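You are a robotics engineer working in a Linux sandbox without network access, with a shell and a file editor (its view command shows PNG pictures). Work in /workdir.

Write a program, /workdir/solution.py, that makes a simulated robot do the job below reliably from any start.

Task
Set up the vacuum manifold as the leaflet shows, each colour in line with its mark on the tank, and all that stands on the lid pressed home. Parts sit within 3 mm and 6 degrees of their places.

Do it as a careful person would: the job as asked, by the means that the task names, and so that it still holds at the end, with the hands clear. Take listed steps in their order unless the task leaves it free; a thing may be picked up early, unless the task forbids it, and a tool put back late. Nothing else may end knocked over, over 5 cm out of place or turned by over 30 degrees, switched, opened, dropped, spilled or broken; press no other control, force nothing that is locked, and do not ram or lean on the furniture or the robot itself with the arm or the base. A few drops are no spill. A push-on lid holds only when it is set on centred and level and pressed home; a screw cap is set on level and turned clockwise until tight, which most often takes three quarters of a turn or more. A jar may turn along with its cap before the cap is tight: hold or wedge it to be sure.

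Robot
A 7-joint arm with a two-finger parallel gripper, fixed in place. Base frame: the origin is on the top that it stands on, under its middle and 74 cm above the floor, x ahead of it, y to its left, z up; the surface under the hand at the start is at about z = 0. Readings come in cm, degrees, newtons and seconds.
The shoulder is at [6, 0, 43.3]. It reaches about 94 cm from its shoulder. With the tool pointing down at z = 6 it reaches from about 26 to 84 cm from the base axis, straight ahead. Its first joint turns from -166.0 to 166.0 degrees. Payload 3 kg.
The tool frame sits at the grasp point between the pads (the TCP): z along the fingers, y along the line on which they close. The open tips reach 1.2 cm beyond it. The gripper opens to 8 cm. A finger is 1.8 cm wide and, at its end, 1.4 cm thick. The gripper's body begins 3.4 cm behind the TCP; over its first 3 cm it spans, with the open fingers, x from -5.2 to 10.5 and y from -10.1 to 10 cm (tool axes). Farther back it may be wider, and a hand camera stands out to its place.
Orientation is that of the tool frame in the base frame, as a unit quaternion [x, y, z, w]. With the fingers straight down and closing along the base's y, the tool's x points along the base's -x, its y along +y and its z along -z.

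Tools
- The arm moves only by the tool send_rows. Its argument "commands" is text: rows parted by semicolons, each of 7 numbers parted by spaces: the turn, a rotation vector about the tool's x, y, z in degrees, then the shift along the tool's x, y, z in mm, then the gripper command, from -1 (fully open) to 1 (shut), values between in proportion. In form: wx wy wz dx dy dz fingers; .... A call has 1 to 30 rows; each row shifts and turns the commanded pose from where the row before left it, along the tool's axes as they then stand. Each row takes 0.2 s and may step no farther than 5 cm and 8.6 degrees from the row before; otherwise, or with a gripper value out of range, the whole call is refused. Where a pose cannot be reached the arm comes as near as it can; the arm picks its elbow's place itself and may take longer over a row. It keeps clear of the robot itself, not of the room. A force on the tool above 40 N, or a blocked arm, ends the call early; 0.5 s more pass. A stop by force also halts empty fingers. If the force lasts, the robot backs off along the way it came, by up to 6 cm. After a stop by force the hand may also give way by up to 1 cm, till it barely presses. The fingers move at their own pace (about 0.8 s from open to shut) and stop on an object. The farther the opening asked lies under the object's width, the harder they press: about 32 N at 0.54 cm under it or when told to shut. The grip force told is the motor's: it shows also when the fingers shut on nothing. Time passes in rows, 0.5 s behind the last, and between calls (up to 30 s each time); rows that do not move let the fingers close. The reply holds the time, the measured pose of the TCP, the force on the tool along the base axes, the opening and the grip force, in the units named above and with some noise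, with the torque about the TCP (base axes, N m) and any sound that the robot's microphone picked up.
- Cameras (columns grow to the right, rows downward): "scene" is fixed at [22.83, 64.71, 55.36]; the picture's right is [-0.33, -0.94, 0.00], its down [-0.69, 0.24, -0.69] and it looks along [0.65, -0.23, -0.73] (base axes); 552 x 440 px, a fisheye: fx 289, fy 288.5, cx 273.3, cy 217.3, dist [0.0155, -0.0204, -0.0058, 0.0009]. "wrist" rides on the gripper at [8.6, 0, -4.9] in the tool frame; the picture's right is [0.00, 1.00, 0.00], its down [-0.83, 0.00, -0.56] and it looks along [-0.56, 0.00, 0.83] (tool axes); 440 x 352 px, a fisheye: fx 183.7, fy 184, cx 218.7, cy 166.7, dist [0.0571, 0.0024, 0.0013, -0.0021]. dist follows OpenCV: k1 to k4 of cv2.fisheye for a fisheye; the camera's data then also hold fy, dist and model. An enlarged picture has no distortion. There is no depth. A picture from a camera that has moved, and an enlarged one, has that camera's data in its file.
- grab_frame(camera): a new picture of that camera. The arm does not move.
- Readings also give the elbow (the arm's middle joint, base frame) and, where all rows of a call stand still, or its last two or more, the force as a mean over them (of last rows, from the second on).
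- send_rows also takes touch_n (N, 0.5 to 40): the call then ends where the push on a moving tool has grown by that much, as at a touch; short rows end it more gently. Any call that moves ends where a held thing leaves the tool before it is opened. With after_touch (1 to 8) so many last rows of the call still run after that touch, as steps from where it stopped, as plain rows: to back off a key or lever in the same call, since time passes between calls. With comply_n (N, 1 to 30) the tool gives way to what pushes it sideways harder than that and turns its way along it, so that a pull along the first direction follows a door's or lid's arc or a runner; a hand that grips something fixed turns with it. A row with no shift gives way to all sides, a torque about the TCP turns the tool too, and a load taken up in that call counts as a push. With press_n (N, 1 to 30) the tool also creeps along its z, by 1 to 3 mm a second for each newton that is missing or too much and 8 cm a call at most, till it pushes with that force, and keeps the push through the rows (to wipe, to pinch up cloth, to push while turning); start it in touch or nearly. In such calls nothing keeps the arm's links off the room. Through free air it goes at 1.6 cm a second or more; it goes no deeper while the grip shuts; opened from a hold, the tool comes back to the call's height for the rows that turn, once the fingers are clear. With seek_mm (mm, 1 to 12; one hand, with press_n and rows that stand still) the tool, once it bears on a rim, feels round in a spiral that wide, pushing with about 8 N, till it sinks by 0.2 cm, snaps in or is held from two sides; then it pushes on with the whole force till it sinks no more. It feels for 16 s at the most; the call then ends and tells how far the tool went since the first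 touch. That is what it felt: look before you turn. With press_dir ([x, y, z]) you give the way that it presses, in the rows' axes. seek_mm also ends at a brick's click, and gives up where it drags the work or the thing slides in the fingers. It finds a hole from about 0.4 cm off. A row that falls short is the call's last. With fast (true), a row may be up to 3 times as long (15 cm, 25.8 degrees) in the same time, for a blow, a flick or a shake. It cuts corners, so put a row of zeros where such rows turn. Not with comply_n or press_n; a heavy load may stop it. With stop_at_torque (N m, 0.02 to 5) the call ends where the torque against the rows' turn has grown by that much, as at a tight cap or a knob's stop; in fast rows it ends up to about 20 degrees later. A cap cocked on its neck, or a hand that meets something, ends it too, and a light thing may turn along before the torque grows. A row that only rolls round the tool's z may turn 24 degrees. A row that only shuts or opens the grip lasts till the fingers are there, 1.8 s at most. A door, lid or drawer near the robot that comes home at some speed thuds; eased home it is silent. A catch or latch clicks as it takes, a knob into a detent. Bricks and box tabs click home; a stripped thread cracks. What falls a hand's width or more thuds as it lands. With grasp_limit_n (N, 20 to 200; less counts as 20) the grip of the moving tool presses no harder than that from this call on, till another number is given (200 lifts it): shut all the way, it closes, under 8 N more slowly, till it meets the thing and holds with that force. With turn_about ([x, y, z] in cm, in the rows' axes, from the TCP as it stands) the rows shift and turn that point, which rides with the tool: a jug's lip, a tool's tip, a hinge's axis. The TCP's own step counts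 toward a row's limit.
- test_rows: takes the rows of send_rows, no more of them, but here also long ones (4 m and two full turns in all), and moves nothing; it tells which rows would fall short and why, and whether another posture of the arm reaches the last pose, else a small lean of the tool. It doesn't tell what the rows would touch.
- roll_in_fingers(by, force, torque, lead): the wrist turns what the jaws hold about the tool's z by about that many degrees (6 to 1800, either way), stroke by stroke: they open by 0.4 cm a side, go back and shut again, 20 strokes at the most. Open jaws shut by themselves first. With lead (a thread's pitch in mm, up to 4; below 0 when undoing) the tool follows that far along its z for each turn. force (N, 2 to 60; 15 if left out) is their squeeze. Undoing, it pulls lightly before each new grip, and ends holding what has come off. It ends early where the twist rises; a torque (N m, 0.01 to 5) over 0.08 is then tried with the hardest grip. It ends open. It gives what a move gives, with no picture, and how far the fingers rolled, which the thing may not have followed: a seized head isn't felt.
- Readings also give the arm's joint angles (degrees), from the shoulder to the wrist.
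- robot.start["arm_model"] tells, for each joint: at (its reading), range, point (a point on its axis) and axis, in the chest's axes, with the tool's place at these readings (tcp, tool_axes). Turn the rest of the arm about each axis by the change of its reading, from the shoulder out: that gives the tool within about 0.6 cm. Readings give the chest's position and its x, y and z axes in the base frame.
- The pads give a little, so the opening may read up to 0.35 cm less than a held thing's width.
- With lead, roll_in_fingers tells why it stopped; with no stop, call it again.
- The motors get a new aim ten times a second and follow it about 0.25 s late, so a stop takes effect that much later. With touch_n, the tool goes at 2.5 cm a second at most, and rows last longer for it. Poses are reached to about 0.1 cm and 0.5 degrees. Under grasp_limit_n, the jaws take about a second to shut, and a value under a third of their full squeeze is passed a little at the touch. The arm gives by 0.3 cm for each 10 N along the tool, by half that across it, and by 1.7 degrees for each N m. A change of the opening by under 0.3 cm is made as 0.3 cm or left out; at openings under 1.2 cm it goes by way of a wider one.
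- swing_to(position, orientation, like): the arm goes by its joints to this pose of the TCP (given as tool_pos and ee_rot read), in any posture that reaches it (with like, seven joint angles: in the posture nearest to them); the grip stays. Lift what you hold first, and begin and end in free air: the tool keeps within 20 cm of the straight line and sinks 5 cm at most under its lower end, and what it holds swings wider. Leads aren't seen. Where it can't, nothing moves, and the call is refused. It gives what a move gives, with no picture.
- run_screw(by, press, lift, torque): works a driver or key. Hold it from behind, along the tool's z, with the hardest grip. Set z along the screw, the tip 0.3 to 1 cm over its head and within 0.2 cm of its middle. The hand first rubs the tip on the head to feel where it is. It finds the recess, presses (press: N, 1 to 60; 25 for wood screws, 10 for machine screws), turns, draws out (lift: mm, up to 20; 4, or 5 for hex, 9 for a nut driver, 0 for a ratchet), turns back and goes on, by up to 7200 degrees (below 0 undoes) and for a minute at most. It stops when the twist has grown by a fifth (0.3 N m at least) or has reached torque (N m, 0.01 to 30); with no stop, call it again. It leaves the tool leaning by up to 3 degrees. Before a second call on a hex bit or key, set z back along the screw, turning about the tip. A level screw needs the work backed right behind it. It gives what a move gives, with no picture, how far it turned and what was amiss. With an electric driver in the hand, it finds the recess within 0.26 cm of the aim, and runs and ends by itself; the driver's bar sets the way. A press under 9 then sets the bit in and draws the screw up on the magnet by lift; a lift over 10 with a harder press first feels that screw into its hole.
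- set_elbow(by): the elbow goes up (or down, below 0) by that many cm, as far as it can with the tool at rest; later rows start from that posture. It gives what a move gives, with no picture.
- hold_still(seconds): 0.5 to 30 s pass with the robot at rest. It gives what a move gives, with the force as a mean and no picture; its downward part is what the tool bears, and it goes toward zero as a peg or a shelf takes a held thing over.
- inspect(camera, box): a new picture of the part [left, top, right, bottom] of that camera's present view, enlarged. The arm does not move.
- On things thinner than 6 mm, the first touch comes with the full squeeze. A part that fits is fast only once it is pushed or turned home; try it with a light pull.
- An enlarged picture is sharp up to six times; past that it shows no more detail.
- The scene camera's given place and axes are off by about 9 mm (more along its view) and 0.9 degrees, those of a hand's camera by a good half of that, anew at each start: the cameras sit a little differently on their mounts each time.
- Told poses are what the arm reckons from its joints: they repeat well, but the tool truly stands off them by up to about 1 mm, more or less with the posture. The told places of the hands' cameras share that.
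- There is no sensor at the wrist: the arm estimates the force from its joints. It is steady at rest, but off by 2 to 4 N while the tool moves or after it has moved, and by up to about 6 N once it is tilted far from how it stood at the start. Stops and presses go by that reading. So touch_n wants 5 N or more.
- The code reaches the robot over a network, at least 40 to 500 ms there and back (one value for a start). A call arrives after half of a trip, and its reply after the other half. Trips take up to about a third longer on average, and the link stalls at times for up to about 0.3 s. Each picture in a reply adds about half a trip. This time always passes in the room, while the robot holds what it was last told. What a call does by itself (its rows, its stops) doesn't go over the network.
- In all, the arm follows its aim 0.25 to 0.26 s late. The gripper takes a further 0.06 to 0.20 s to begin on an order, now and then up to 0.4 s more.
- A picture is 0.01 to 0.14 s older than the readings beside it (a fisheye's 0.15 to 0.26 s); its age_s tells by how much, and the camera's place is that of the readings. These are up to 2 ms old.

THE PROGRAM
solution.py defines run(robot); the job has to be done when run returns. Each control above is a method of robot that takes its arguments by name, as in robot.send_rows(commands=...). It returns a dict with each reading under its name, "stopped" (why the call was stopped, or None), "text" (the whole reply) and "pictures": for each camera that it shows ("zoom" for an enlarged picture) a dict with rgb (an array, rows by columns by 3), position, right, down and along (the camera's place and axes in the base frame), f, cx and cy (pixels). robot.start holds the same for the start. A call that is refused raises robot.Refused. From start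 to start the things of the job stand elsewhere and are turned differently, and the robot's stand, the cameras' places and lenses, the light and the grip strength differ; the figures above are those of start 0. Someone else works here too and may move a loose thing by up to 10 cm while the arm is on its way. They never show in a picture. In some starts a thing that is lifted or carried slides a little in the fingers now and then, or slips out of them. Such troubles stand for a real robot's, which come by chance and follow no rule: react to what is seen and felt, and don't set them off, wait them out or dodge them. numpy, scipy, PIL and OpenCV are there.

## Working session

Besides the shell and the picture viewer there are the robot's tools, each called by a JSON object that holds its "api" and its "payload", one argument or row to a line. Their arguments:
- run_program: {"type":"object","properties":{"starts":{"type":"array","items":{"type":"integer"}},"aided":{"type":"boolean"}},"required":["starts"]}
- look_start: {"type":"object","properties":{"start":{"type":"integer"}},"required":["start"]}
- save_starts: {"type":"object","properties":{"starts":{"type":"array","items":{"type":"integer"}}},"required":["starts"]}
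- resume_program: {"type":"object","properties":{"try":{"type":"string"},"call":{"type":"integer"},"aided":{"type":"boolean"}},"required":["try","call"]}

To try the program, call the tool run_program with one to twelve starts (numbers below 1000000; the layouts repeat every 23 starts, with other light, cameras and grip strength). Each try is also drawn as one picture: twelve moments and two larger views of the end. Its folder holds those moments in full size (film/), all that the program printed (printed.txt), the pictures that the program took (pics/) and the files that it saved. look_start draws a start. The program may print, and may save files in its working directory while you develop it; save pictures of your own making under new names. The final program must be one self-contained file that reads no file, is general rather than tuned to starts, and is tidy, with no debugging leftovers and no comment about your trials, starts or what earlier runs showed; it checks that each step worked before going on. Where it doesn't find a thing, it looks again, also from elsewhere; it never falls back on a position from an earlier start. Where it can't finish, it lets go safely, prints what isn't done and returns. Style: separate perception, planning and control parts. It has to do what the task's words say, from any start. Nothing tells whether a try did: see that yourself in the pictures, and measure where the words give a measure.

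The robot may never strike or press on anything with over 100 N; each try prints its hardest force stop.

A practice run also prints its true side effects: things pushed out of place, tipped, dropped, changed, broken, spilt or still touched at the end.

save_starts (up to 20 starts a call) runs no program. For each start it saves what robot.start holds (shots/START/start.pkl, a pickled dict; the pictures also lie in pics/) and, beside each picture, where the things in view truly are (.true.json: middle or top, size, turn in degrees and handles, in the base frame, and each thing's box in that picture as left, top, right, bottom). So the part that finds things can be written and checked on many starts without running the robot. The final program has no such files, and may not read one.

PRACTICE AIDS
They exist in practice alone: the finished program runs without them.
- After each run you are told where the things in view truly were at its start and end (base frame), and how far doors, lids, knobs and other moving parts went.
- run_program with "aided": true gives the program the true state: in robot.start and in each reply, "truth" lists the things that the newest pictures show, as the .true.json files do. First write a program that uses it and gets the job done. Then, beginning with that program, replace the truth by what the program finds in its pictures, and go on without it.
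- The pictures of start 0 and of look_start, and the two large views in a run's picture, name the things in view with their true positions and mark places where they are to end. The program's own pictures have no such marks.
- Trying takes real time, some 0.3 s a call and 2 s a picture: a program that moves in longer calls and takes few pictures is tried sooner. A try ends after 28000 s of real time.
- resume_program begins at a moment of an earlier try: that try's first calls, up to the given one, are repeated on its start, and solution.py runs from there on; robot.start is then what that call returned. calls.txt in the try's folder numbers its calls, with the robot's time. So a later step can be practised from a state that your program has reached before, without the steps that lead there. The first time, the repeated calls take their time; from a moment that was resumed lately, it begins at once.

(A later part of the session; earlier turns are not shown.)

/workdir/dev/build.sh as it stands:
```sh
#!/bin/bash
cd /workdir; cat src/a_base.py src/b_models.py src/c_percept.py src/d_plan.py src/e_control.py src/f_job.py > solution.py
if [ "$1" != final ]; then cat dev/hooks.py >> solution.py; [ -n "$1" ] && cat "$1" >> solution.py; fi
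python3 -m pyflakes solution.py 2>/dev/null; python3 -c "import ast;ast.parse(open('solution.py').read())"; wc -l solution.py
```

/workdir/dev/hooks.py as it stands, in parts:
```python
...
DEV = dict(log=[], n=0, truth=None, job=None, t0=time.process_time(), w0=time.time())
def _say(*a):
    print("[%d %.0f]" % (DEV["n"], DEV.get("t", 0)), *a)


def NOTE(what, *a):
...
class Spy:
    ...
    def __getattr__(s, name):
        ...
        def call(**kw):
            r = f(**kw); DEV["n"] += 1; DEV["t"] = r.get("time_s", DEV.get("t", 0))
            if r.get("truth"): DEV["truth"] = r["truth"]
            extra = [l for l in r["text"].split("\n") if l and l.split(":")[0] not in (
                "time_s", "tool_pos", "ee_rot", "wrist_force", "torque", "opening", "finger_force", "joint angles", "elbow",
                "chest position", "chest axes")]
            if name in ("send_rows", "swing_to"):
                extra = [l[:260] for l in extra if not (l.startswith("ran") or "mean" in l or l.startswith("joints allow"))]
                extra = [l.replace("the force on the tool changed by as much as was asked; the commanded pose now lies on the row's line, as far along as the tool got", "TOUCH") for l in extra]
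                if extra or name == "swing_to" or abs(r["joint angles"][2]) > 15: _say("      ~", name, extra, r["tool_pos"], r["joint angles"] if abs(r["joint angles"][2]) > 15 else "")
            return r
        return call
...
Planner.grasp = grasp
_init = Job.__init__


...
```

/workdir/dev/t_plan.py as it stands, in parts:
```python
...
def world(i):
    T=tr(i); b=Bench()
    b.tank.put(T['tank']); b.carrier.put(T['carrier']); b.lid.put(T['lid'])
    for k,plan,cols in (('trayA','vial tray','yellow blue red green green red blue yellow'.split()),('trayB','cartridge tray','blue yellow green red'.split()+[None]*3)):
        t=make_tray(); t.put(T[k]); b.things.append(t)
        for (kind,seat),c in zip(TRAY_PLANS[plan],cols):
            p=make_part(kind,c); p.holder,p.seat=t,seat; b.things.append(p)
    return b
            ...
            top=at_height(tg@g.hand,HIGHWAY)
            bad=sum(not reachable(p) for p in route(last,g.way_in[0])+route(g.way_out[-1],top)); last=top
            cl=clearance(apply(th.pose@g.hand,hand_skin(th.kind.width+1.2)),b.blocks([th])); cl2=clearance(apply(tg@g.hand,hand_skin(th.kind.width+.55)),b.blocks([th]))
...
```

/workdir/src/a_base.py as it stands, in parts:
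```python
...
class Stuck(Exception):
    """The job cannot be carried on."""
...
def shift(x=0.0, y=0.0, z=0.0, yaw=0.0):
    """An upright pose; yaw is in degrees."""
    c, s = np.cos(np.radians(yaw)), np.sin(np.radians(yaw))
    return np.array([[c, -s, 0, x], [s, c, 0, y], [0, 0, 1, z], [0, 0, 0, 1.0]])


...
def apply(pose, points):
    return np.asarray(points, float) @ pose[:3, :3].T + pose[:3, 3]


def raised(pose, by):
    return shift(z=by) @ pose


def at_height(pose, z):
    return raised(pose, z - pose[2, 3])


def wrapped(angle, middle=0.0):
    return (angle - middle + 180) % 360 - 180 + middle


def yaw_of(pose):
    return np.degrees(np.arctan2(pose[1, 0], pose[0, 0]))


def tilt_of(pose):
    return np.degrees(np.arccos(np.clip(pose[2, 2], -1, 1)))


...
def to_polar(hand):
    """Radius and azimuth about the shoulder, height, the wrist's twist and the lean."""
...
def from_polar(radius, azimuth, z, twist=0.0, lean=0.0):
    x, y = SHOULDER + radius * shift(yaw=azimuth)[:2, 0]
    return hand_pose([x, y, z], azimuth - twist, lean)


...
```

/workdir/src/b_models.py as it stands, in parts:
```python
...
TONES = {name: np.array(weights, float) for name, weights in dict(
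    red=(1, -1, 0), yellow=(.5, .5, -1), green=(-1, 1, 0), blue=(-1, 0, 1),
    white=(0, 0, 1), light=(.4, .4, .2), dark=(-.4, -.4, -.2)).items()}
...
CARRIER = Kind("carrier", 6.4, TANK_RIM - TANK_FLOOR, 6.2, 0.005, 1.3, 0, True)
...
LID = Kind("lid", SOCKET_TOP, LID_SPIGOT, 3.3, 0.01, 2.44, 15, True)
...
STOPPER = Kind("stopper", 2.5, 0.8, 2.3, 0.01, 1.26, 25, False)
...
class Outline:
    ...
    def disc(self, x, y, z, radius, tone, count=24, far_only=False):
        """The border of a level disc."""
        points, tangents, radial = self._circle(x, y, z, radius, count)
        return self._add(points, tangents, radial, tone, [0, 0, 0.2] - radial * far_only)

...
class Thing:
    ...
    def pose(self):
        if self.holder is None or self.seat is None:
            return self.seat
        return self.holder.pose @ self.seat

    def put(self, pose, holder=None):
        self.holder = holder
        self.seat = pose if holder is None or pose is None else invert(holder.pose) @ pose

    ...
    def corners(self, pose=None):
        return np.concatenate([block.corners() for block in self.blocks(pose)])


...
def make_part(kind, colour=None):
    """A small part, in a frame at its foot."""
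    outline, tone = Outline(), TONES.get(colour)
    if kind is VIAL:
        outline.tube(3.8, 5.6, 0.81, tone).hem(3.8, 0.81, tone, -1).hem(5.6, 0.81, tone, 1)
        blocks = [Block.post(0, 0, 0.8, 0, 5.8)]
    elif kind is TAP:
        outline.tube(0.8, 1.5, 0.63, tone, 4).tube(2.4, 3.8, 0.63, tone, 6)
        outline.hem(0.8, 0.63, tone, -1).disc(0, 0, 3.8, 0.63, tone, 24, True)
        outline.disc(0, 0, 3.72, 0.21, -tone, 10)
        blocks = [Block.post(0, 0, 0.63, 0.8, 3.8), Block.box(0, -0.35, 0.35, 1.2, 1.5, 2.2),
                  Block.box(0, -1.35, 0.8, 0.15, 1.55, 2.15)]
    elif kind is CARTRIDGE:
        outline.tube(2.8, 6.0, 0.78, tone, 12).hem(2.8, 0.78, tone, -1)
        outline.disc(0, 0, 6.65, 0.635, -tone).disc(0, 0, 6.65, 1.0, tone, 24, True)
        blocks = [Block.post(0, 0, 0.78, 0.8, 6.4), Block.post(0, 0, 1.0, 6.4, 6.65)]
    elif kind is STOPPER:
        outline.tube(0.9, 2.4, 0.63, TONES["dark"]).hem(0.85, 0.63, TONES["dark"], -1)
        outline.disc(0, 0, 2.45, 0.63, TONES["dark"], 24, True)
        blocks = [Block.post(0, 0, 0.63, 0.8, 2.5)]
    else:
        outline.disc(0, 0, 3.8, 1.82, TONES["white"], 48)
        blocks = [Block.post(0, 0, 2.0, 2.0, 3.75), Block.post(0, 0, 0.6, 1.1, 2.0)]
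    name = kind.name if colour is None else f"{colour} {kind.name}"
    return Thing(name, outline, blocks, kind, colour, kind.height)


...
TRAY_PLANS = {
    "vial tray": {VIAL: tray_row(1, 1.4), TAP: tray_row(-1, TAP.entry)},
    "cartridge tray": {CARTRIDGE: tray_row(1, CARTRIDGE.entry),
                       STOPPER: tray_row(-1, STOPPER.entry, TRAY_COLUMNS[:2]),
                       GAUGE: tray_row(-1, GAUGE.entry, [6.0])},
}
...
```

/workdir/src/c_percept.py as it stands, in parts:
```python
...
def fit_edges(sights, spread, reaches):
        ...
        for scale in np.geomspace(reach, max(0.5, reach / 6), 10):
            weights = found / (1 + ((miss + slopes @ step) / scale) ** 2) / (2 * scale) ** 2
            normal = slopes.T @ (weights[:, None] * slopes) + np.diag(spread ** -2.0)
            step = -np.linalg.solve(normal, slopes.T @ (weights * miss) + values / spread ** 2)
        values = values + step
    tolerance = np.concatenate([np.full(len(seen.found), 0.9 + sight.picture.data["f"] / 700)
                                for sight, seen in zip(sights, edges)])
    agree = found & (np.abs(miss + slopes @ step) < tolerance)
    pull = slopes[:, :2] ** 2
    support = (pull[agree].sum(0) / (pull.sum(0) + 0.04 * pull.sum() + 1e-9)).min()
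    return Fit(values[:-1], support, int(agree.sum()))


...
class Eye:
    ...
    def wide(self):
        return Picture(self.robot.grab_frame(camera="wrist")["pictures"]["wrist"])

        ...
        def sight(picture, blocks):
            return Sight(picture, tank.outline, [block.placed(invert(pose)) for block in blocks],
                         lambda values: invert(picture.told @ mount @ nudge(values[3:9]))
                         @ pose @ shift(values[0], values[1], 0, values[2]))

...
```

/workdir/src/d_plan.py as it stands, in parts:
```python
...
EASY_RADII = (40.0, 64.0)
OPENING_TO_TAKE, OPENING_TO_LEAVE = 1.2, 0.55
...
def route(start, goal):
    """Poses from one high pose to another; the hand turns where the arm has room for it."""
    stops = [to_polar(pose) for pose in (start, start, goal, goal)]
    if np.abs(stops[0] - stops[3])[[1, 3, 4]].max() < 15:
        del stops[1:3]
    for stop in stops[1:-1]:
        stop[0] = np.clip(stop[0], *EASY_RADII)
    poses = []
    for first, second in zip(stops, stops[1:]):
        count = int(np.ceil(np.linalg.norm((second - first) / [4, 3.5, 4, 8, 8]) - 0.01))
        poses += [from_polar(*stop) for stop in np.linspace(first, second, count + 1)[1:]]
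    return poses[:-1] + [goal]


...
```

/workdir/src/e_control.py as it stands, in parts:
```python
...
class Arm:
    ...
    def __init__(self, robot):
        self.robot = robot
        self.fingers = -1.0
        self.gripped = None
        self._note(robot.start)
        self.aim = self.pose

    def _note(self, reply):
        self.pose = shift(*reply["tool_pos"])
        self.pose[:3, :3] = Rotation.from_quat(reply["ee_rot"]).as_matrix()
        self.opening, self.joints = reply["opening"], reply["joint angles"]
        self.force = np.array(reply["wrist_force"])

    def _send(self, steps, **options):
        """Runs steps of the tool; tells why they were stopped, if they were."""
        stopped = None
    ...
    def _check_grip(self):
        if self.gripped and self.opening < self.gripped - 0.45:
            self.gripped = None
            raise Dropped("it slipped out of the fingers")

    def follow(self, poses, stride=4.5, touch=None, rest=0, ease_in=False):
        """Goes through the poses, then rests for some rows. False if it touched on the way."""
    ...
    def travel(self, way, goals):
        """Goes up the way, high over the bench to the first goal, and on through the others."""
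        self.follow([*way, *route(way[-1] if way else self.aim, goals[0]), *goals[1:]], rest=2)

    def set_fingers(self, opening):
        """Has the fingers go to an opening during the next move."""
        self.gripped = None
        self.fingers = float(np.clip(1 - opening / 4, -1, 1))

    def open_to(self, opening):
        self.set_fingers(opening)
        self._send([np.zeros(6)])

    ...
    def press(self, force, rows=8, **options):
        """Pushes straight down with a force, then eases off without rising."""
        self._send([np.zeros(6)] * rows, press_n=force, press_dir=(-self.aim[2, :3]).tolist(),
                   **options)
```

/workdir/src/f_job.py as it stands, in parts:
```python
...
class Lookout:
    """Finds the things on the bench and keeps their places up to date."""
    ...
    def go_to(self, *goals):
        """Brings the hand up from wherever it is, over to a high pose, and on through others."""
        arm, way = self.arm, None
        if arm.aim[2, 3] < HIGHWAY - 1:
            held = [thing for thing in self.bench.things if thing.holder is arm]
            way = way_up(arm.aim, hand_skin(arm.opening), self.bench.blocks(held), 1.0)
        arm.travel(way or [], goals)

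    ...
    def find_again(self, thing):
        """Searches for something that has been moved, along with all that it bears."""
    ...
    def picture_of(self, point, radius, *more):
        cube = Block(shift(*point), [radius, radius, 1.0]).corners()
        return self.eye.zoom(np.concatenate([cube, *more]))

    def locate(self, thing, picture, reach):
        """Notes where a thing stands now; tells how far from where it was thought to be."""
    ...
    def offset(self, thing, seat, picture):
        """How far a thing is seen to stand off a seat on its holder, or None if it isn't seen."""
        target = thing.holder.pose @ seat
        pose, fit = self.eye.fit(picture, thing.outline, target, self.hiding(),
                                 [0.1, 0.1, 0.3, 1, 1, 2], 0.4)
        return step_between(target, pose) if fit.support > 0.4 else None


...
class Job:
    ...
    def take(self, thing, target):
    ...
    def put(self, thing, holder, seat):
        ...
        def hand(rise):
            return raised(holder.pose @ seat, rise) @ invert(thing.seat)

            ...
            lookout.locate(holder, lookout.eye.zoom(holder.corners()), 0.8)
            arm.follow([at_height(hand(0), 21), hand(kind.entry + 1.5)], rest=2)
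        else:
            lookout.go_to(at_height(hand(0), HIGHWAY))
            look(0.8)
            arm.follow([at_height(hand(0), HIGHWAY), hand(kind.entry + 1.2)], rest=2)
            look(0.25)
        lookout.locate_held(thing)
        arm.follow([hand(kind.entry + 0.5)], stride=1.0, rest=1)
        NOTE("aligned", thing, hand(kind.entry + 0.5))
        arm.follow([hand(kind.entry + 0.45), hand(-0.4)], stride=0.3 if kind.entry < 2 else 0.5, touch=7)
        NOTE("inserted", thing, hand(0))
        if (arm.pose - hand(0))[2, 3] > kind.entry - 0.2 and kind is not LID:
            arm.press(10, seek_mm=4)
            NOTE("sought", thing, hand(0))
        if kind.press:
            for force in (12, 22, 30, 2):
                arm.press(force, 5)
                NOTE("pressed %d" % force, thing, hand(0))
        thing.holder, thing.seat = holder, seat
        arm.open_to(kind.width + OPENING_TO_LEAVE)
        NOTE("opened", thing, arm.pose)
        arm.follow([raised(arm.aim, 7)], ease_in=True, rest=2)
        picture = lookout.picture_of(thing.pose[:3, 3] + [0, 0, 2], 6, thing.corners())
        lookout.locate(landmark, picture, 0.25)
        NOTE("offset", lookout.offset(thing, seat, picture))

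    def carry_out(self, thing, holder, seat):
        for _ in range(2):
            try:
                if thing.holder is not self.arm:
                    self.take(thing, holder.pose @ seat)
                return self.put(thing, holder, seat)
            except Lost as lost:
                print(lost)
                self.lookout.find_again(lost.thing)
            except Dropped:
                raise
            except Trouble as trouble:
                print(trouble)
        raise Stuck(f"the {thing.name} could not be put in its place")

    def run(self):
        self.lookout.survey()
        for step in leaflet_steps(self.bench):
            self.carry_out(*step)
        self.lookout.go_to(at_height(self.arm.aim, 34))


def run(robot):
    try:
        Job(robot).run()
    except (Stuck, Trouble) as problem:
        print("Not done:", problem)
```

```bash
cd /workdir; export OMP_NUM_THREADS=1 OPENBLAS_NUM_THREADS=1; python3 - <<'E'
import re
def sub(f,a,b):
    s=open(f).read(); assert s.count(a)==1,(f,a,s.count(a)); open(f,'w').write(s.replace(a,b))
sub('src/b_models.py','outline.disc(0, 0, 3.8, 1.82, TONES["white"], 48)','outline.disc(0, 0, 3.8, 1.84, TONES["white"], 32)')
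sub('src/c_percept.py','''    pull = slopes[:, :2] ** 2
''','''    pull = slopes[:, :2] ** 2 * np.concatenate([
        (apply(sight.in_camera(values), seen.points) ** 2).sum(1, keepdims=True)
        / sight.picture.data["f"] ** 2 for sight, seen in zip(sights, edges)])
''')
sub('src/e_control.py','''        self.gripped = None
        self._note(robot.start)''','''        self.gripped = None
        self.snapped = False
        self._note(robot.start)''')
sub('src/e_control.py','''        self.force = np.array(reply["wrist_force"])
''','''        self.force = np.array(reply["wrist_force"])
        self.snapped |= any(line.startswith("heard") and "snap" in line
                            for line in reply["text"].splitlines())
''')
sub('src/e_control.py','''        self.follow([*way, *route(way[-1] if way else self.aim, goals[0]), *goals[1:]], rest=2)
''','''        to_room, onward = route(way[-1] if way else self.aim, goals[0])
        if way or to_room:
            self.follow(way + to_room)
        if abs(self.joints[2]) > 15:
            self._note(self.robot.set_elbow(by=30))
            self._check_grip()
        self.follow([*onward, *goals[1:]], rest=2)
''')
sub('src/e_control.py','''        """Pushes straight down with a force, then eases off without rising."""
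        self._send([np.zeros(6)] * rows, press_n=force, press_dir=(-self.aim[2, :3]).tolist(),
                   **options)''','''        """Pushes straight down; the aim slants inward because the arm yields outward."""
        way = shift(yaw=to_polar(self.aim)[1])[:3, :3] @ [-0.22, 0, -1]
        self._send([np.zeros(6)] * rows, press_n=force,
                   press_dir=(way @ self.aim[:3, :3]).tolist(), **options)''')
sub('src/d_plan.py','''    """Poses from one high pose to another; the hand turns where the arm has room for it."""
    stops = [to_polar(pose) for pose in (start, start, goal, goal)]
    if np.abs(stops[0] - stops[3])[[1, 3, 4]].max() < 15:
        del stops[1:3]
    for stop in stops[1:-1]:
        stop[0] = np.clip(stop[0], *EASY_RADII)
    poses = []
    for first, second in zip(stops, stops[1:]):
        count = int(np.ceil(np.linalg.norm((second - first) / [4, 3.5, 4, 8, 8]) - 0.01))
        poses += [from_polar(*stop) for stop in np.linspace(first, second, count + 1)[1:]]
    return poses[:-1] + [goal]
''','''    """Poses from a high pose to where the arm has room to turn, and from there to the goal."""
    stops = [to_polar(pose) for pose in (start, start, goal, goal)]
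    if np.abs(stops[0] - stops[3])[[1, 3, 4]].max() < 15:
        stops[1:3] = [stops[0]] * 2
    else:
        for stop in stops[1:3]:
            stop[0] = np.clip(stop[0], *EASY_RADII)
    legs = []
    for first, second in itertools.pairwise(stops):
        count = int(np.ceil(np.linalg.norm((second - first) / [4, 3.5, 4, 8, 8]) - 0.01))
        legs.append([from_polar(*stop) for stop in np.linspace(first, second, count + 1)[1:]])
    return legs[0], (legs[1] + legs[2])[:-1] + [goal]
''')
s=open('src/f_job.py').read()
a=s.index('        arm.follow([hand(kind.entry + 0.5)], stride=1.0, rest=1)'); b=s.index('    def run(self):')
s=s[:a]+'''        arm.follow([hand(kind.entry + 0.5)], stride=1.0, rest=1)
        NOTE("aligned", thing, hand(kind.entry + 0.5))
        arm.snapped = False
        arm.follow([hand(kind.entry + 0.45), hand(-0.4)], stride=0.3 if kind.entry < 2 else 0.5, touch=7)
        NOTE("inserted", thing, hand(0))
        if (arm.pose - hand(0))[2, 3] > kind.entry - 0.15 and kind is not LID:
            arm.press(10, seek_mm=4)
            NOTE("sought", thing, hand(0))
        if kind is LID:
            arm.press(12, 4)
        elif kind.press:
            for force in (20, 26, 30):
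                if not arm.snapped:
                    arm.press(force, 6)
                    NOTE("pressed %d" % force, thing, hand(0))
        if kind.press:
            arm.press(2, 5)
            NOTE("eased", thing, hand(0))
        thing.holder, thing.seat = holder, seat
        arm.open_to(kind.width + OPENING_TO_LEAVE)
        arm.follow([raised(arm.aim, 7)], ease_in=True, rest=2)
        picture = lookout.picture_of(thing.pose[:3, 3] + [0, 0, 2], 6, thing.corners())
        try:
            lookout.locate(landmark, picture, 0.25)
        except Lost:
            print("lost after release")
        NOTE("offset", lookout.offset(thing, seat, picture))

    def carry_out(self, thing, holder, seat):
        for _ in range(4):
            try:
                if thing.holder is not self.arm:
                    self.take(thing, holder.pose @ seat)
                return self.put(thing, holder, seat)
            except Lost as lost:
                print(lost)
                self.lookout.find_again(lost.thing)
            except Dropped:
                raise
            except Trouble as trouble:
                print(trouble)
        raise Stuck(f"the {thing.name} could not be put in its place")

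'''+s[b:]
open('src/f_job.py','w').write(s)

sub('dev/t_plan.py','''        for (kind,seat),c in zip(TRAY_PLANS[plan],cols):''','''        for (kind,seat),c in zip([(k,s) for k,ss in TRAY_PLANS[plan].items() for s in ss],cols):''')
sub('dev/t_plan.py','route(last,g.way_in[0])+route(g.way_out[-1],top))','sum(route(last,g.way_in[0])+route(g.way_out[-1],top),[]))')
E
(python3 dev/t_plan.py "range(0,23,2)" > v/p0.txt &  python3 dev/t_plan.py "range(1,23,2)" > v/p1.txt; wait); cat v/p0.txt v/p1.txt
```

```text
 0
    carrier          r81 tw-20>-37 lean8 side 0/0 cl 2.00/0.38 
    lid              r26 tw-26>-37 lean-8 side 3/3 cl 2.00/1.51 
    gauge            r22 tw-119>-142 lean16 side 5/5 cl 0.70/1.30 
    stopper          r31 tw-85>-45 lean0 side 1/1 cl 0.30/0.50 
    red cartridge    r23 tw-208>-33 lean8 side 6/6 cl 1.97/2.00 
    green cartridge  r27 tw-203>-39 lean4 side 3/3 cl 2.00/2.00   26s
 2
    lid              r23 tw131>-197 lean8 side 6/6 cl 2.00/1.51 
    gauge            r24 tw-44>-92 lean-12 side 3/3 cl 0.74/1.33 
    red cartridge    r20 tw20>-15 lean-8 side 9/9 cl 1.50/2.00 
    yellow cartridge r30 tw14>-15 lean-4 side 0/0 cl 2.00/1.51 
    green cartridge  r25 tw16>-18 lean-8 side 3/3 cl 2.00/2.00   30s
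 4
    carrier          r79 tw-9>-20 lean4 side 0/0 cl 2.00/0.39 
    lid              r24 tw-41>-20 lean-12 side 3/3 cl 2.00/1.50 
    gauge            r26 tw-114>-140 lean8 side 5/5 cl 0.44/1.35 
    red cartridge    r24 tw8>-18 lean-8 side 5/5 cl 2.00/2.00 
    green cartridge  r29 tw-6>-21 lean-4 side 1/1 cl 2.00/2.00   27s
 6
    carrier          r81 tw3>-18 lean12 side 0/0 cl 2.00/0.32 
    lid              r29 tw-57>-18 lean0 side 1/1 cl 2.00/1.54 
    gauge            r22 tw-110>-123 lean16 side 6/6 cl 0.70/1.30 
    stopper          r30 tw-79>-22 lean0 side 2/2 cl 0.30/0.50 
    red cartridge    r22 tw-20>-16 lean-8 side 8/8 cl 2.00/2.00 
    green cartridge  r26 tw-211>-19 lean4 side 5/5 cl 2.00/2.00   26s
 8
    lid              r29 tw-69>-40 lean0 side 1/1 cl 2.00/1.52 
    gauge            r24 tw52>35 lean0 side 8/8 cl 0.69/1.37 
    red cartridge    r24 tw-201>-22 lean8 side 5/5 cl 1.97/2.00 
    green cartridge  r29 tw-18>-27 lean-4 side 2/2 cl 2.00/2.00   21s
10
    carrier          r82 tw-2>-6 lean12 side 0/0 cl 2.00/0.32 
    lid              r23 tw-209>-186 lean8 side 6/6 cl 2.00/1.51 
    gauge            r27 tw-36>-66 lean-32 side 1/2 cl 0.25/1.20 
    red cartridge    r23 tw13>-5 lean-12 side 4/5 cl 0.71/2.00 
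    green cartridge  r28 tw11>-6 lean-4 side 1/1 cl 1.77/2.00   27s
12
    carrier          r80 tw-44>-9 lean8 side 0/0 cl 2.00/0.38 
    lid              r28 tw-32>-9 lean-8 side 1/1 cl 2.00/1.51 
    gauge            r24 tw54>51 lean0 side 8/8 cl 0.69/1.37 
    red cartridge    r24 tw-200>-8 lean8 side 4/5 cl 1.97/2.00 
    green cartridge  r29 tw-16>-9 lean-4 side 1/1 cl 2.00/2.00   28s
14
    yellow vial      r84 tw-12>-185 lean20 side 0/0 cl 2.00/0.26 
    blue vial        r79 tw-13>-7 lean4 side 0/0 cl 2.00/0.28 
    lid              r26 tw-44>9 lean-12 side 2/2 cl 2.00/1.49 
    gauge            r26 tw-49>-81 lean-12 side 2/2 cl 0.74/1.33 
    green tap        r83 tw-9>-6 lean20 side 0/0 cl 0.99/0.51 
    red cartridge    r23 tw-209>-5 lean8 side 6/6 cl 1.31/2.00 
    green cartridge  r27 tw13>-6 lean-4 side 3/3 cl 2.00/2.00   19s
16
    carrier          r80 tw-5>-2 lean8 side 0/0 cl 2.00/0.38 
    yellow vial      r81 tw21>-2 lean12 side 0/0 cl 2.00/0.27 
    lid              r23 tw7>-2 lean-12 side 4/5 cl 1.33/1.50 
    gauge            r33 tw111>58 lean0 side 0/0 cl 0.69/1.37 
    red tap          r79 tw26>-2 lean4 side 0/0 cl 1.63/1.75 
    green tap        r84 tw-156>-182 lean-24 side 0/0 cl 1.63/0.46 
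    red cartridge    r28 tw46>-2 lean-8 side 2/2 cl 2.00/2.00   21s
18
    carrier          r81 tw2>2 lean12 side 0/0 cl 2.00/0.32 
    lid              r24 tw-31>-13 lean-12 side 3/5 cl 1.66/1.49   21s
20
    carrier          r81 tw-23>-1 lean8 side 0/0 cl 2.00/0.38 
    yellow vial      r80 tw5>-1 lean8 side 0/0 cl 2.00/0.28 
    lid              r21 tw-23>-1 lean-20 side 3/4 cl 1.26/1.50 
    gauge            r29 tw90>59 lean0 side 3/3 cl 0.69/1.37 
    green tap        r81 tw9>-1 lean12 side 0/0 cl 1.61/0.63 
    red cartridge    r25 tw20>-1 lean-8 side 3/3 cl 2.00/2.00 
    green cartridge  r30 tw17>-1 lean-4 side 0/0 cl 2.00/2.00   22s
22
    yellow vial      r85 tw-185>-12 lean-24 side 0/0 cl 2.00/0.25 
    blue vial        r80 tw-21>-15 lean8 side 0/0 cl 2.00/0.28 
    lid              r22 tw-205>-193 lean8 side 6/6 cl 2.00/1.51 
    gauge            r29 tw102>47 lean0 side 3/3 cl 0.69/1.37 
    red tap          r78 tw-17>-11 lean4 side 0/0 cl 1.63/1.75 
    yellow tap       r69 tw-199>-192 lean0 side 0/0 cl 1.65/0.85 
    green tap        r83 tw-16>-14 lean20 side 0/0 cl 0.99/0.51 
    red cartridge    r25 tw34>-11 lean-12 side 3/3 cl 2.00/2.00 
    green cartridge  r29 tw29>-14 lean-4 side 1/1 cl 2.00/2.00   15s
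 1
    carrier          r81 tw-2>-6 lean12 side 0/0 cl 2.00/0.32 
    lid              r24 tw-43>-6 lean-12 side 3/3 cl 2.00/1.50   35s
 3
    carrier          r79 tw-31>-26 lean4 side 0/0 cl 2.00/0.39 
    lid              r21 tw-45>-26 lean-20 side 4/6 cl 1.30/1.50 
    gauge            r28 tw129>49 lean4 side 2/2 cl 0.84/1.36 
    red cartridge    r23 tw48>-23 lean-16 side 3/3 cl 1.65/2.00 
    yellow cartridge r30 tw34>-24 lean-4 side 0/0 cl 2.00/1.51 
    green cartridge  r26 tw40>-28 lean-8 side 3/3 cl 2.00/2.00   26s
 5
    carrier          r79 tw-15>-1 lean4 side 0/0 cl 2.00/0.39 
    yellow vial      r85 tw-169>-1 lean-24 side 0/0 cl 2.00/0.25 
    blue vial        r80 tw12>-2 lean4 side 0/0 cl 2.00/0.28 
    lid              r24 tw-35>14 lean-12 side 3/3 cl 2.00/1.49 
    gauge            r30 tw74>59 lean0 side 2/2 cl 0.69/1.37 
    red tap          r81 tw15>-1 lean12 side 0/0 cl 1.61/1.65 
    STUCK green tap
    red cartridge    r28 tw4>-1 lean-4 side 3/3 cl 2.00/2.00   21s
 7
    carrier          r80 tw-56>-4 lean8 side 0/0 cl 2.00/0.38 
    lid              r24 tw128>-154 lean8 side 4/4 cl 2.00/1.51 BAD2
    gauge            r23 tw-112>-109 lean16 side 4/4 cl 0.70/1.30 
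    red cartridge    r23 tw-201>-3 lean8 side 6/6 cl 1.97/2.00 
    green cartridge  r28 tw-17>-4 lean-4 side 3/3 cl 2.00/2.00   33s
 9
    lid              r21 tw-203>-195 lean12 side 6/6 cl 2.00/1.50 
    gauge            r31 tw107>45 lean0 side 0/0 cl 0.69/1.37 
    red cartridge    r26 tw42>-13 lean-8 side 3/3 cl 2.00/2.00 
    green cartridge  r30 tw35>-16 lean-4 side 0/0 cl 2.00/2.00   28s
11
    lid              r21 tw-207>-187 lean12 side 6/6 cl 2.00/1.50 
    gauge            r29 tw104>53 lean0 side 3/3 cl 0.69/1.37 
    red cartridge    r24 tw37>-6 lean-12 side 3/3 cl 2.00/2.00 
    green cartridge  r28 tw31>-7 lean-4 side 1/1 cl 2.00/2.00   24s
13
    carrier          r79 tw-15>-15 lean4 side 0/0 cl 2.00/0.39 
    lid              r24 tw-35>-15 lean-12 side 4/4 cl 2.00/1.50 
    gauge            r27 tw-98>-135 lean12 side 3/2 cl 0.13/1.33 
    red cartridge    r24 tw11>-14 lean-8 side 5/5 cl 2.00/2.00 
    green cartridge  r29 tw9>-17 lean-4 side 2/2 cl 2.00/2.00   21s
15
    carrier          r82 tw-34>-7 lean16 side 0/0 cl 2.00/0.26 
    lid              r26 tw-11>38 lean-16 side 0/0 cl 0.72/1.68   20s
17
    yellow vial      r79 tw-22>25 lean4 side 0/0 cl 2.00/0.36 
    lid              r25 tw-41>-7 lean-12 side 3/3 cl 2.00/1.49 
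    gauge            r29 tw42>38 lean0 side 3/3 cl 0.69/1.37 
    red cartridge    r30 tw-14>-19 lean-4 side 0/0 cl 2.00/2.00   20s
19
    carrier          r79 tw8>3 lean4 side 0/0 cl 2.00/0.39 
    yellow vial      r82 tw-4>3 lean12 side 0/0 cl 2.00/0.27 
    lid              r19 tw-1>-12 lean-16 side 6/6 cl 0.65/1.49 
    gauge            r31 tw103>63 lean0 side 2/2 cl 0.69/1.37 
    green tap        r81 tw-0>4 lean12 side 0/0 cl 1.61/0.63 
    red cartridge    r26 tw37>3 lean-8 side 3/3 cl 2.00/2.00 
    green cartridge  r30 tw31>4 lean-4 side 0/0 cl 2.00/2.00   29s
21
    lid              r22 tw-45>4 lean-16 side 4/4 cl 1.91/1.50 
    green tap        r80 tw35>4 lean8 side 0/0 cl 1.62/0.71 
    red cartridge    r30 tw38>3 lean-4 side 0/0 cl 1.34/2.00   19s
```

```bash
cd /workdir; export OMP_NUM_THREADS=1 OPENBLAS_NUM_THREADS=1; python3 - <<'E'
def sub(f,a,b):
    s=open(f).read(); assert s.count(a)==1,(f,a,s.count(a)); open(f,'w').write(s.replace(a,b))
sub('dev/hooks.py','''                if extra or name == "swing_to" or abs(r["joint angles"][2]) > 15: _say("      ~", name, extra, r["tool_pos"], r["joint angles"] if abs(r["joint angles"][2]) > 15 else "")
''','''                if extra: _say("      ~", name, extra, r["tool_pos"], r["joint angles"] if abs(r["joint angles"][2]) > 15 else "")
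            if name == "set_elbow": _say("      ~ elbow", [l[:150] for l in extra], r["joint angles"])
''')
sub('dev/hooks.py','''_init = Job.__init__
''','''CENTRES = dict(carrier=(0, 0, 3.2), vial=(0, 0, 2.9), lid=(0, 0, 1.9), gauge=(0, 0, 1.85), stopper=(0, 0, 1.25), tap=(0, -.3, 1.9), cartridge=(0, 0, 3.3))


def true_of(thing):
    T = DEV["truth"]
    if not T: return None
    T = T["things"] if isinstance(T, dict) else T
    c = [t for t in T if (thing.name if thing.kind is not STOPPER else "stopper") in t["name"]]
    me = apply(thing.pose, CENTRES[thing.kind.name])
    return min(c, key=lambda t: np.linalg.norm(me - t["centre"])) if c else None


def report(thing, tag):
    t = true_of(thing)
    if t:
        d = (np.array(t["centre"]) - apply(thing.pose, CENTRES[thing.kind.name])) @ DEV["job"].arm.pose[:3, :3]
        dy = wrapped(t["yaw"] - yaw_of(thing.pose))
        bad = np.abs(d).max() > 0.2 or abs(t["tilt"] - tilt_of(thing.pose)) > 2 or (thing.kind.keyed and abs(dy) > 2)
        _say("   TRUE" + ("!" if bad else ""), tag, thing.name, d, "yaw %.1f tilt %s/%.1f" % (dy, t["tilt"], tilt_of(thing.pose)))


_held = Lookout.locate_held


def held(self, thing, *a):
    seat = thing.seat.copy()
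    r = _held(self, thing, *a)
    new = thing.seat; thing.seat = seat; report(thing, "held"); thing.seat = new
    if not np.allclose(new, seat): report(thing, "held-after")
    return r


Lookout.locate_held = held
_init = Job.__init__
''')
E
cat > dev/x_stats.py <<'E'

_carry = Job.carry_out
def carry(self, thing, holder, seat):
    if holder.pose is None: return
    try:
        _carry(self, thing, holder, seat)
        report(thing, "seated")
    except Dropped as e:
        _say("DROPPED", thing.name, self.arm.pose[:3, 3], self.arm.opening, self.arm.force)
        r = self.arm.robot.hold_still(seconds=1.5); _say(r["text"].split("\n")[-1])
        self.arm.set_fingers(6)
        self.lookout.go_to(at_height(self.arm.aim, 34))
        p = self.lookout.eye.wide(); _say("LIES", true_of(thing))
        DEV["log"].append(dict(tag="drop " + thing.name, pic=p.data, mount=self.lookout.eye.mount, truth=DEV["truth"], sup=0))
        thing.put(None)
        if thing.kind in (LID, CARRIER): raise
    except Stuck as e:
        _say("STUCK", e)
        if thing.holder is self.arm or thing.kind in (LID, CARRIER): raise
Job.carry_out = carry
E
dev/build.sh dev/x_stats.py
```

```text
1426 solution.py
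```

{"api": "run_program", "payload": {
  "starts": [0,1,2,3,4,5,6,7,9,10,11,12],
  "aided": true
}}

```text
start 0: the program ran to its end; ended at 570 s after 352 calls; force stops 0; side effects: none; picture: runs/010_start0/film.png
truly, at the start (base frame, cm): manifold tank middle [52.8, -19.4, 4.3], turned -165.0 degrees; vial carrier middle [82.7, -25.5, 3.2], turned -178.0 degrees; manifold lid middle [21.1, -21.6, 1.9], turned 151.0 degrees; red vial middle [67.2, -1.8, 3.3], turned 159.0 degrees; yellow vial middle [76.5, -5.4, 3.3], turned 159.0 degrees; green vial middle [62.5, -0.1, 3.3], turned 159.0 degrees; blue vial middle [71.8, -3.6, 3.3], turned 159.0 degrees; red tap middle [73.9, 1.8, 2.9], turned 159.0 degrees; red cartridge middle [28.3, -5.2, 4.3], turned -165.0 degrees; yellow tap middle [64.6, 5.3, 2.9], turned 159.0 degrees; yellow cartridge middle [37.9, -2.6, 4.3], turned -165.0 degrees; green tap middle [78.6, 0.0, 2.9], turned 159.0 degrees; green cartridge middle [33.1, -3.9, 4.3], turned -165.0 degrees; blue tap middle [69.2, 3.6, 2.9], turned 159.0 degrees; blue cartridge middle [42.7, -1.4, 4.3], turned -165.0 degrees; black stopper middle [41.3, 4.0, 2.3], turned -165.0 degrees
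truly, at the end (base frame, cm): manifold tank middle [52.8, -19.4, 4.3], turned -165.0 degrees; vial carrier middle [54.0, -19.1, 4.4], turned -166.0 degrees; manifold lid middle [53.7, -19.0, 9.9], turned -165.0 degrees; red vial middle [60.6, -17.4, 4.5], turned 135.0 degrees; yellow vial middle [57.4, -18.2, 4.5], turned 149.0 degrees; green vial middle [50.5, -20.0, 4.5], turned 149.0 degrees; blue vial middle [47.4, -20.7, 4.5], turned 149.0 degrees; red tap middle [60.2, -17.0, 11.7], turned -166.0 degrees; red cartridge middle [60.3, -17.3, 16.1], turned 14.0 degrees; yellow tap middle [57.1, -17.8, 11.7], turned -165.0 degrees; yellow cartridge middle [57.1, -18.1, 16.1], turned -165.0 degrees; green tap middle [50.1, -19.7, 11.7], turned -165.0 degrees; green cartridge middle [50.2, -19.9, 16.1], turned 15.0 degrees; blue tap middle [47.0, -20.5, 11.7], turned -166.0 degrees; blue cartridge middle [47.1, -20.8, 16.1], turned -165.0 degrees; black stopper middle [44.0, -21.6, 11.1], turned 117.0 degrees
  0.   -0.   -0.1 ]
[324 530]    fit locate_held green cartridge sup 0.37 n 38 [-0.02 -0.01  0.1  -0.07 -0.35  0.05]
[324 530]    slide 0.09
[324 530]    TRUE held green cartridge [-0.02  0.03  0.06] yaw 0.2 tilt 0/0.1
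[325 532]    aligned d [0.01 0.02 0.04] F [0.2 2.6 2.4] op 1.57
[326 533]       ~ send_rows ['stopped in row 6: TOUCH'] [50.24, -20.04, 18.98] 
[326 533]    inserted d [-0.04 -0.02  0.61] F [1.5 2.  3.3] op 1.57
[327 535]       ~ send_rows ['heard: snap'] [50.18, -20.02, 18.33] 
[327 535]    pressed 20 d [-0.1  -0.   -0.04] F [ 1.8  1.5 20.3] op 1.57
[328 537]    eased d [-0.1   0.02 -0.01] F [2.  0.9 0.7] op 1.57
[331 540]    fit locate lid sup 0.80 n 322 [-0.   -0.04 -0.09 -0.   -0.   -0.03]
[331 540]    fit offset green cartridge sup 0.77 n 68 [-0.07 -0.02 -0.05  0.03  1.23 -0.  ]
[331 540]    offset [-0.07 -0.02 -0.05  0.03  1.23 -0.  ]
[331 540]    TRUE seated green cartridge [ 0.07 -0.01  0.01] yaw 0.1 tilt 0/0.1
[331 540] GRASP blue cartridge [ 36.84  -2.09   6.55 -17.03   0.  ] ways 11 11
[334 545]    fit locate cartridge tray sup 0.87 n 118 [ 0.04  0.05  0.02  0.   -0.    0.1 ]
[336 550]    gripped d [0.02 0.   0.04] F [1.4 0.4 5. ] op 1.57
[340 556]    fit locate lid sup 0.83 n 238 [-0.   -0.02 -0.07 -0.    0.   -0.1 ]
[342 558]    fit locate lid sup 0.77 n 169 [ 0.04  0.02 -0.03 -0.   -0.    0.09]
[343 558]    fit locate_held blue cartridge sup 0.47 n 48 [ 0.08 -0.02 -0.01  0.06  1.21 -0.01]
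[343 558]    slide 0.13
[343 558]    TRUE held blue cartridge [0.05 0.03 0.05] yaw 0.2 tilt 0/0.3
[344 559]    aligned d [ 0.07 -0.01  0.  ] F [ 0.6 -1.5  3.6] op 1.57
[345 561]       ~ send_rows ['stopped in row 6: TOUCH'] [47.15, -20.78, 19.02] 
[345 561]    inserted d [0.   0.02 0.61] F [ 0.4 -1.5  5.6] op 1.57
[346 563]       ~ send_rows ['heard: snap'] [47.07, -20.76, 18.34] 
[346 563]    pressed 20 d [-0.08  0.04 -0.07] F [ 2.5 -1.  18.6] op 1.57
[347 564]    eased d [-0.09  0.06 -0.04] F [ 4.4 -2.1  0.5] op 1.57
[350 568]    fit locate lid sup 0.74 n 267 [-0.02 -0.02 -0.09  0.   -0.   -0.09]
[350 568]    fit offset blue cartridge sup 0.75 n 67 [ 0.06  0.01 -0.05  0.37 -0.6   0.  ]
[350 568]    offset [ 0.06  0.01 -0.05  0.37 -0.6   0.  ]
[350 568]    TRUE seated blue cartridge [ 0.05 -0.01  0.01] yaw 0.1 tilt 1/0.3
[352 570] wall 1347.0460085868835 1798294421.3325145
[352 570] END tank [ 53.72 -19.03  -0.09] -165.1
[352 570] END vial tray [70.57 -0.23  0.02] 159.2
[352 570] END cartridge tray [34.84 -0.67  0.02] -165.0
[352 570] cpu 37

start 1: the program ran to its end; ended at 603 s after 356 calls; force stops 1, the hardest at 40 N; side effects: none; picture: runs/010_start1/film.png
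truly, at the start (base frame, cm): manifold tank middle [35.3, -40.5, 4.3], turned 132.0 degrees; vial carrier middle [57.8, -62.8, 3.2], turned 132.0 degrees; manifold lid middle [8.7, -24.1, 1.9], turned 139.0 degrees; red vial middle [54.3, -40.8, 3.3], turned 120.0 degrees; yellow vial middle [59.2, -49.5, 3.3], turned 120.0 degrees; green vial middle [51.8, -36.5, 3.3], turned 120.0 degrees; blue vial middle [56.8, -45.2, 3.3], turned 120.0 degrees; red tap middle [61.8, -42.3, 2.9], turned 120.0 degrees; red cartridge middle [32.7, -17.5, 4.3], turned 124.0 degrees; yellow tap middle [56.9, -33.6, 2.9], turned 120.0 degrees; yellow cartridge middle [38.3, -25.8, 4.3], turned 124.0 degrees; green tap middle [64.3, -46.7, 2.9], turned 120.0 degrees; green cartridge middle [35.5, -21.6, 4.3], turned 124.0 degrees; blue tap middle [59.3, -38.0, 2.9], turned 120.0 degrees; blue cartridge middle [41.1, -29.9, 4.3], turned 124.0 degrees; black stopper middle [45.7, -26.8, 2.3], turned 124.0 degrees
truly, at the end (base frame, cm): manifold tank middle [35.2, -40.6, 4.3], turned 132.0 degrees; vial carrier middle [36.0, -41.5, 4.4], turned 132.0 degrees; manifold lid middle [35.7, -41.3, 9.9], turned 132.0 degrees; red tap middle [40.5, -46.1, 11.7], turned 132.0 degrees; red cartridge middle [40.3, -46.3, 16.1], turned 132.0 degrees; yellow tap middle [38.4, -43.8, 11.7], turned 132.0 degrees; yellow cartridge middle [38.2, -44.0, 16.1], turned 157.0 degrees; green tap middle [33.5, -38.5, 11.7], turned 133.0 degrees; green cartridge middle [33.3, -38.7, 16.1], turned 132.0 degrees; blue tap middle [31.4, -36.1, 11.7], turned 133.0 degrees; blue cartridge middle [31.1, -36.2, 16.1], turned -164.0 degrees; black stopper middle [42.5, -48.7, 11.1], turned 87.0 degrees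; black stopper middle [29.0, -33.9, 11.1], turned 57.0 degrees; vacuum gauge middle [35.7, -41.3, 12.6], turned 133.0 degrees; leaflet middle [19.5, -59.7, 13.3], turned 135.0 degrees; cartridge holder middle [39.2, -22.1, 0.9], turned 124.0 degrees
.06 -0.    0.   -0.04]
[344 586]       ~ send_rows ['stops so far: 1, the hardest at 40 N'] [31.18, -36.13, 20.38] [-71.5, 8.9, 15.3, 148.5, -6.0, 23.4, -3.2]
[345 586]    fit locate lid sup 0.76 n 172 [-0.    0.03  0.01  0.   -0.    0.04]
[346 586]    fit locate_held blue cartridge sup 0.74 n 34 [ 0.04 -0.02  0.15  0.14  0.51  0.01]
[346 586]    slide 0.18
[346 586]    TRUE held blue cartridge [ 0.1  -0.05  0.12] yaw 1.7 tilt 0/0.3
[347 588]       ~ send_rows ['stops so far: 1, the hardest at 40 N'] [31.18, -36.35, 19.8] [-71.6, 10.1, 15.2, 148.0, -5.8, 22.9, -3.8]
[347 588]    aligned d [ 0.04 -0.08  0.03] F [ 1.6 -1.3 -0.7] op 1.48
[348 590]       ~ send_rows ['stops so far: 1, the hardest at 40 N', 'stopped in row 6: TOUCH'] [31.14, -36.3, 19.12] 
[348 590]    inserted d [-0.   -0.03  0.65] F [ 3.2 -0.5  0.9] op 1.46
[349 594]       ~ send_rows ['the tool went since the first touch: [-0.01, 0.1, -0.59]', 'heard: snap', 'stops so far: 1, the hardest at 40 N', 'stopped in row 8: it sank and bears again, or is held from two sides; the commanded pose is now the measured one'] [31.12, -36.19, 18.45] 
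[349 594]    sought d [-0.02  0.08 -0.02] F [2.5 0.1 2.3] op 1.46
[350 596]       ~ send_rows ['stops so far: 1, the hardest at 40 N'] [31.13, -36.2, 18.45] 
[350 596]    eased d [-0.01  0.07 -0.02] F [2.2 0.4 1.8] op 1.46
[351 597]       ~ send_rows ['stops so far: 1, the hardest at 40 N'] [31.13, -36.19, 18.45] 
[352 599]       ~ send_rows ['stops so far: 1, the hardest at 40 N'] [31.09, -36.18, 25.45] [-70.9, 0.2, 15.6, 148.9, 0.0, 30.5, -7.8]
[353 599]    fit locate lid sup 0.74 n 294 [ 0.01  0.01 -0.1  -0.    0.    0.02]
[353 599]    fit offset blue cartridge sup 0.90 n 76 [ 0.02 -0.04 -0.05 -0.15 -0.07  0.  ]
[353 599]    offset [ 0.02 -0.04 -0.05 -0.15 -0.07  0.  ]
[353 599]    TRUE seated blue cartridge [ 0.1   0.01 -0.  ] yaw 3.6 tilt 1/0.0
[354 601]       ~ send_rows ['stops so far: 1, the hardest at 40 N'] [31.1, -36.19, 27.02] [-70.6, -2.1, 15.5, 148.6, 1.2, 33.1, -8.6]
[355 602]       ~ elbow ['out of reach, approached as far as the arm can: row 1', 'stops so far: 1, the hardest at 40 N'] [-70.6, -2.1, 15.5, 148.6, 1.2, 33.1, -8.6]
[356 603]       ~ send_rows ['stops so far: 1, the hardest at 40 N'] [31.12, -36.19, 34.03] 
[356 603] wall 1514.6113929748535 1798294317.9927719
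[356 603] END tank [ 35.75 -41.3   -0.1 ] 132.4
[356 603] END cartridge tray [ 39.19 -22.13   0.09] 124.1
[356 603] END vial tray [ 57.97 -41.63   0.06] 119.5
[356 603] cpu 41

start 2: the program ran to its end; ended at 621 s after 366 calls; force stops 0; side effects: none; picture: runs/010_start2/film.png
truly, at the start (base frame, cm): manifold tank middle [51.0, -13.7, 4.3], turned 180.0 degrees; vial carrier middle [78.5, -14.5, 3.2], turned 154.0 degrees; manifold lid middle [19.6, -18.5, 1.9], turned 175.0 degrees; red vial middle [68.2, -1.6, 3.3], turned -171.0 degrees; yellow vial middle [78.1, 0.0, 3.3], turned -171.0 degrees; green vial middle [63.3, -2.4, 3.3], turned -171.0 degrees; blue vial middle [73.2, -0.8, 3.3], turned -171.0 degrees; red tap middle [72.2, 4.9, 2.9], turned -171.0 degrees; red cartridge middle [26.4, 1.1, 4.3], turned 163.0 degrees; yellow tap middle [62.4, 3.3, 2.9], turned -171.0 degrees; yellow cartridge middle [36.0, -1.8, 4.3], turned 163.0 degrees; green tap middle [77.2, 5.7, 2.9], turned -171.0 degrees; green cartridge middle [31.2, -0.4, 4.3], turned 163.0 degrees; blue tap middle [67.3, 4.1, 2.9], turned -171.0 degrees; blue cartridge middle [40.8, -3.2, 4.3], turned 163.0 degrees; black stopper middle [42.4, 2.1, 2.3], turned 163.0 degrees
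truly, at the end (base frame, cm): manifold tank middle [51.0, -13.7, 4.3], turned 180.0 degrees; vial carrier middle [52.2, -13.7, 4.4], turned 180.0 degrees; manifold lid middle [51.9, -13.5, 9.9], turned 180.0 degrees; red tap middle [58.7, -13.3, 11.7], turned 180.0 degrees; red cartridge middle [58.7, -13.6, 16.1], turned -163.0 degrees; yellow tap middle [55.5, -13.3, 11.7], turned -180.0 degrees; yellow cartridge middle [55.5, -13.5, 16.1], turned 180.0 degrees; green tap middle [48.3, -13.2, 11.7], turned 180.0 degrees; green cartridge middle [48.3, -13.5, 16.1], turned -180.0 degrees; blue tap middle [45.1, -13.2, 11.7], turned 180.0 degrees; blue cartridge middle [45.1, -13.5, 16.1], turned -163.0 degrees; black stopper middle [61.9, -13.6, 11.1], turned 134.0 degrees; black stopper middle [41.9, -13.5, 11.1], turned 105.0 degrees; vacuum gauge middle [51.9, -13.5, 12.6], turned -180.0 degrees; leaflet middle [42.5, -40.9, 13.3], turned -167.0 degrees; cartridge holder middle [34.4, 1.6, 0.9], turned 163.0 degrees
.9, -27.3, 142.8, 9.2, 30.7, -23.3]
[338 579]    pressed 20 d [-0.01  0.06 -0.13] F [ 0.2 -3.3 20.8] op 1.55
[339 580]    eased d [-0.05  0.08 -0.11] F [ 2.5 -3.9  1.5] op 1.55
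[342 583]    fit locate lid sup 0.82 n 305 [ 0.01 -0.08 -0.05  0.   -0.   -0.17]
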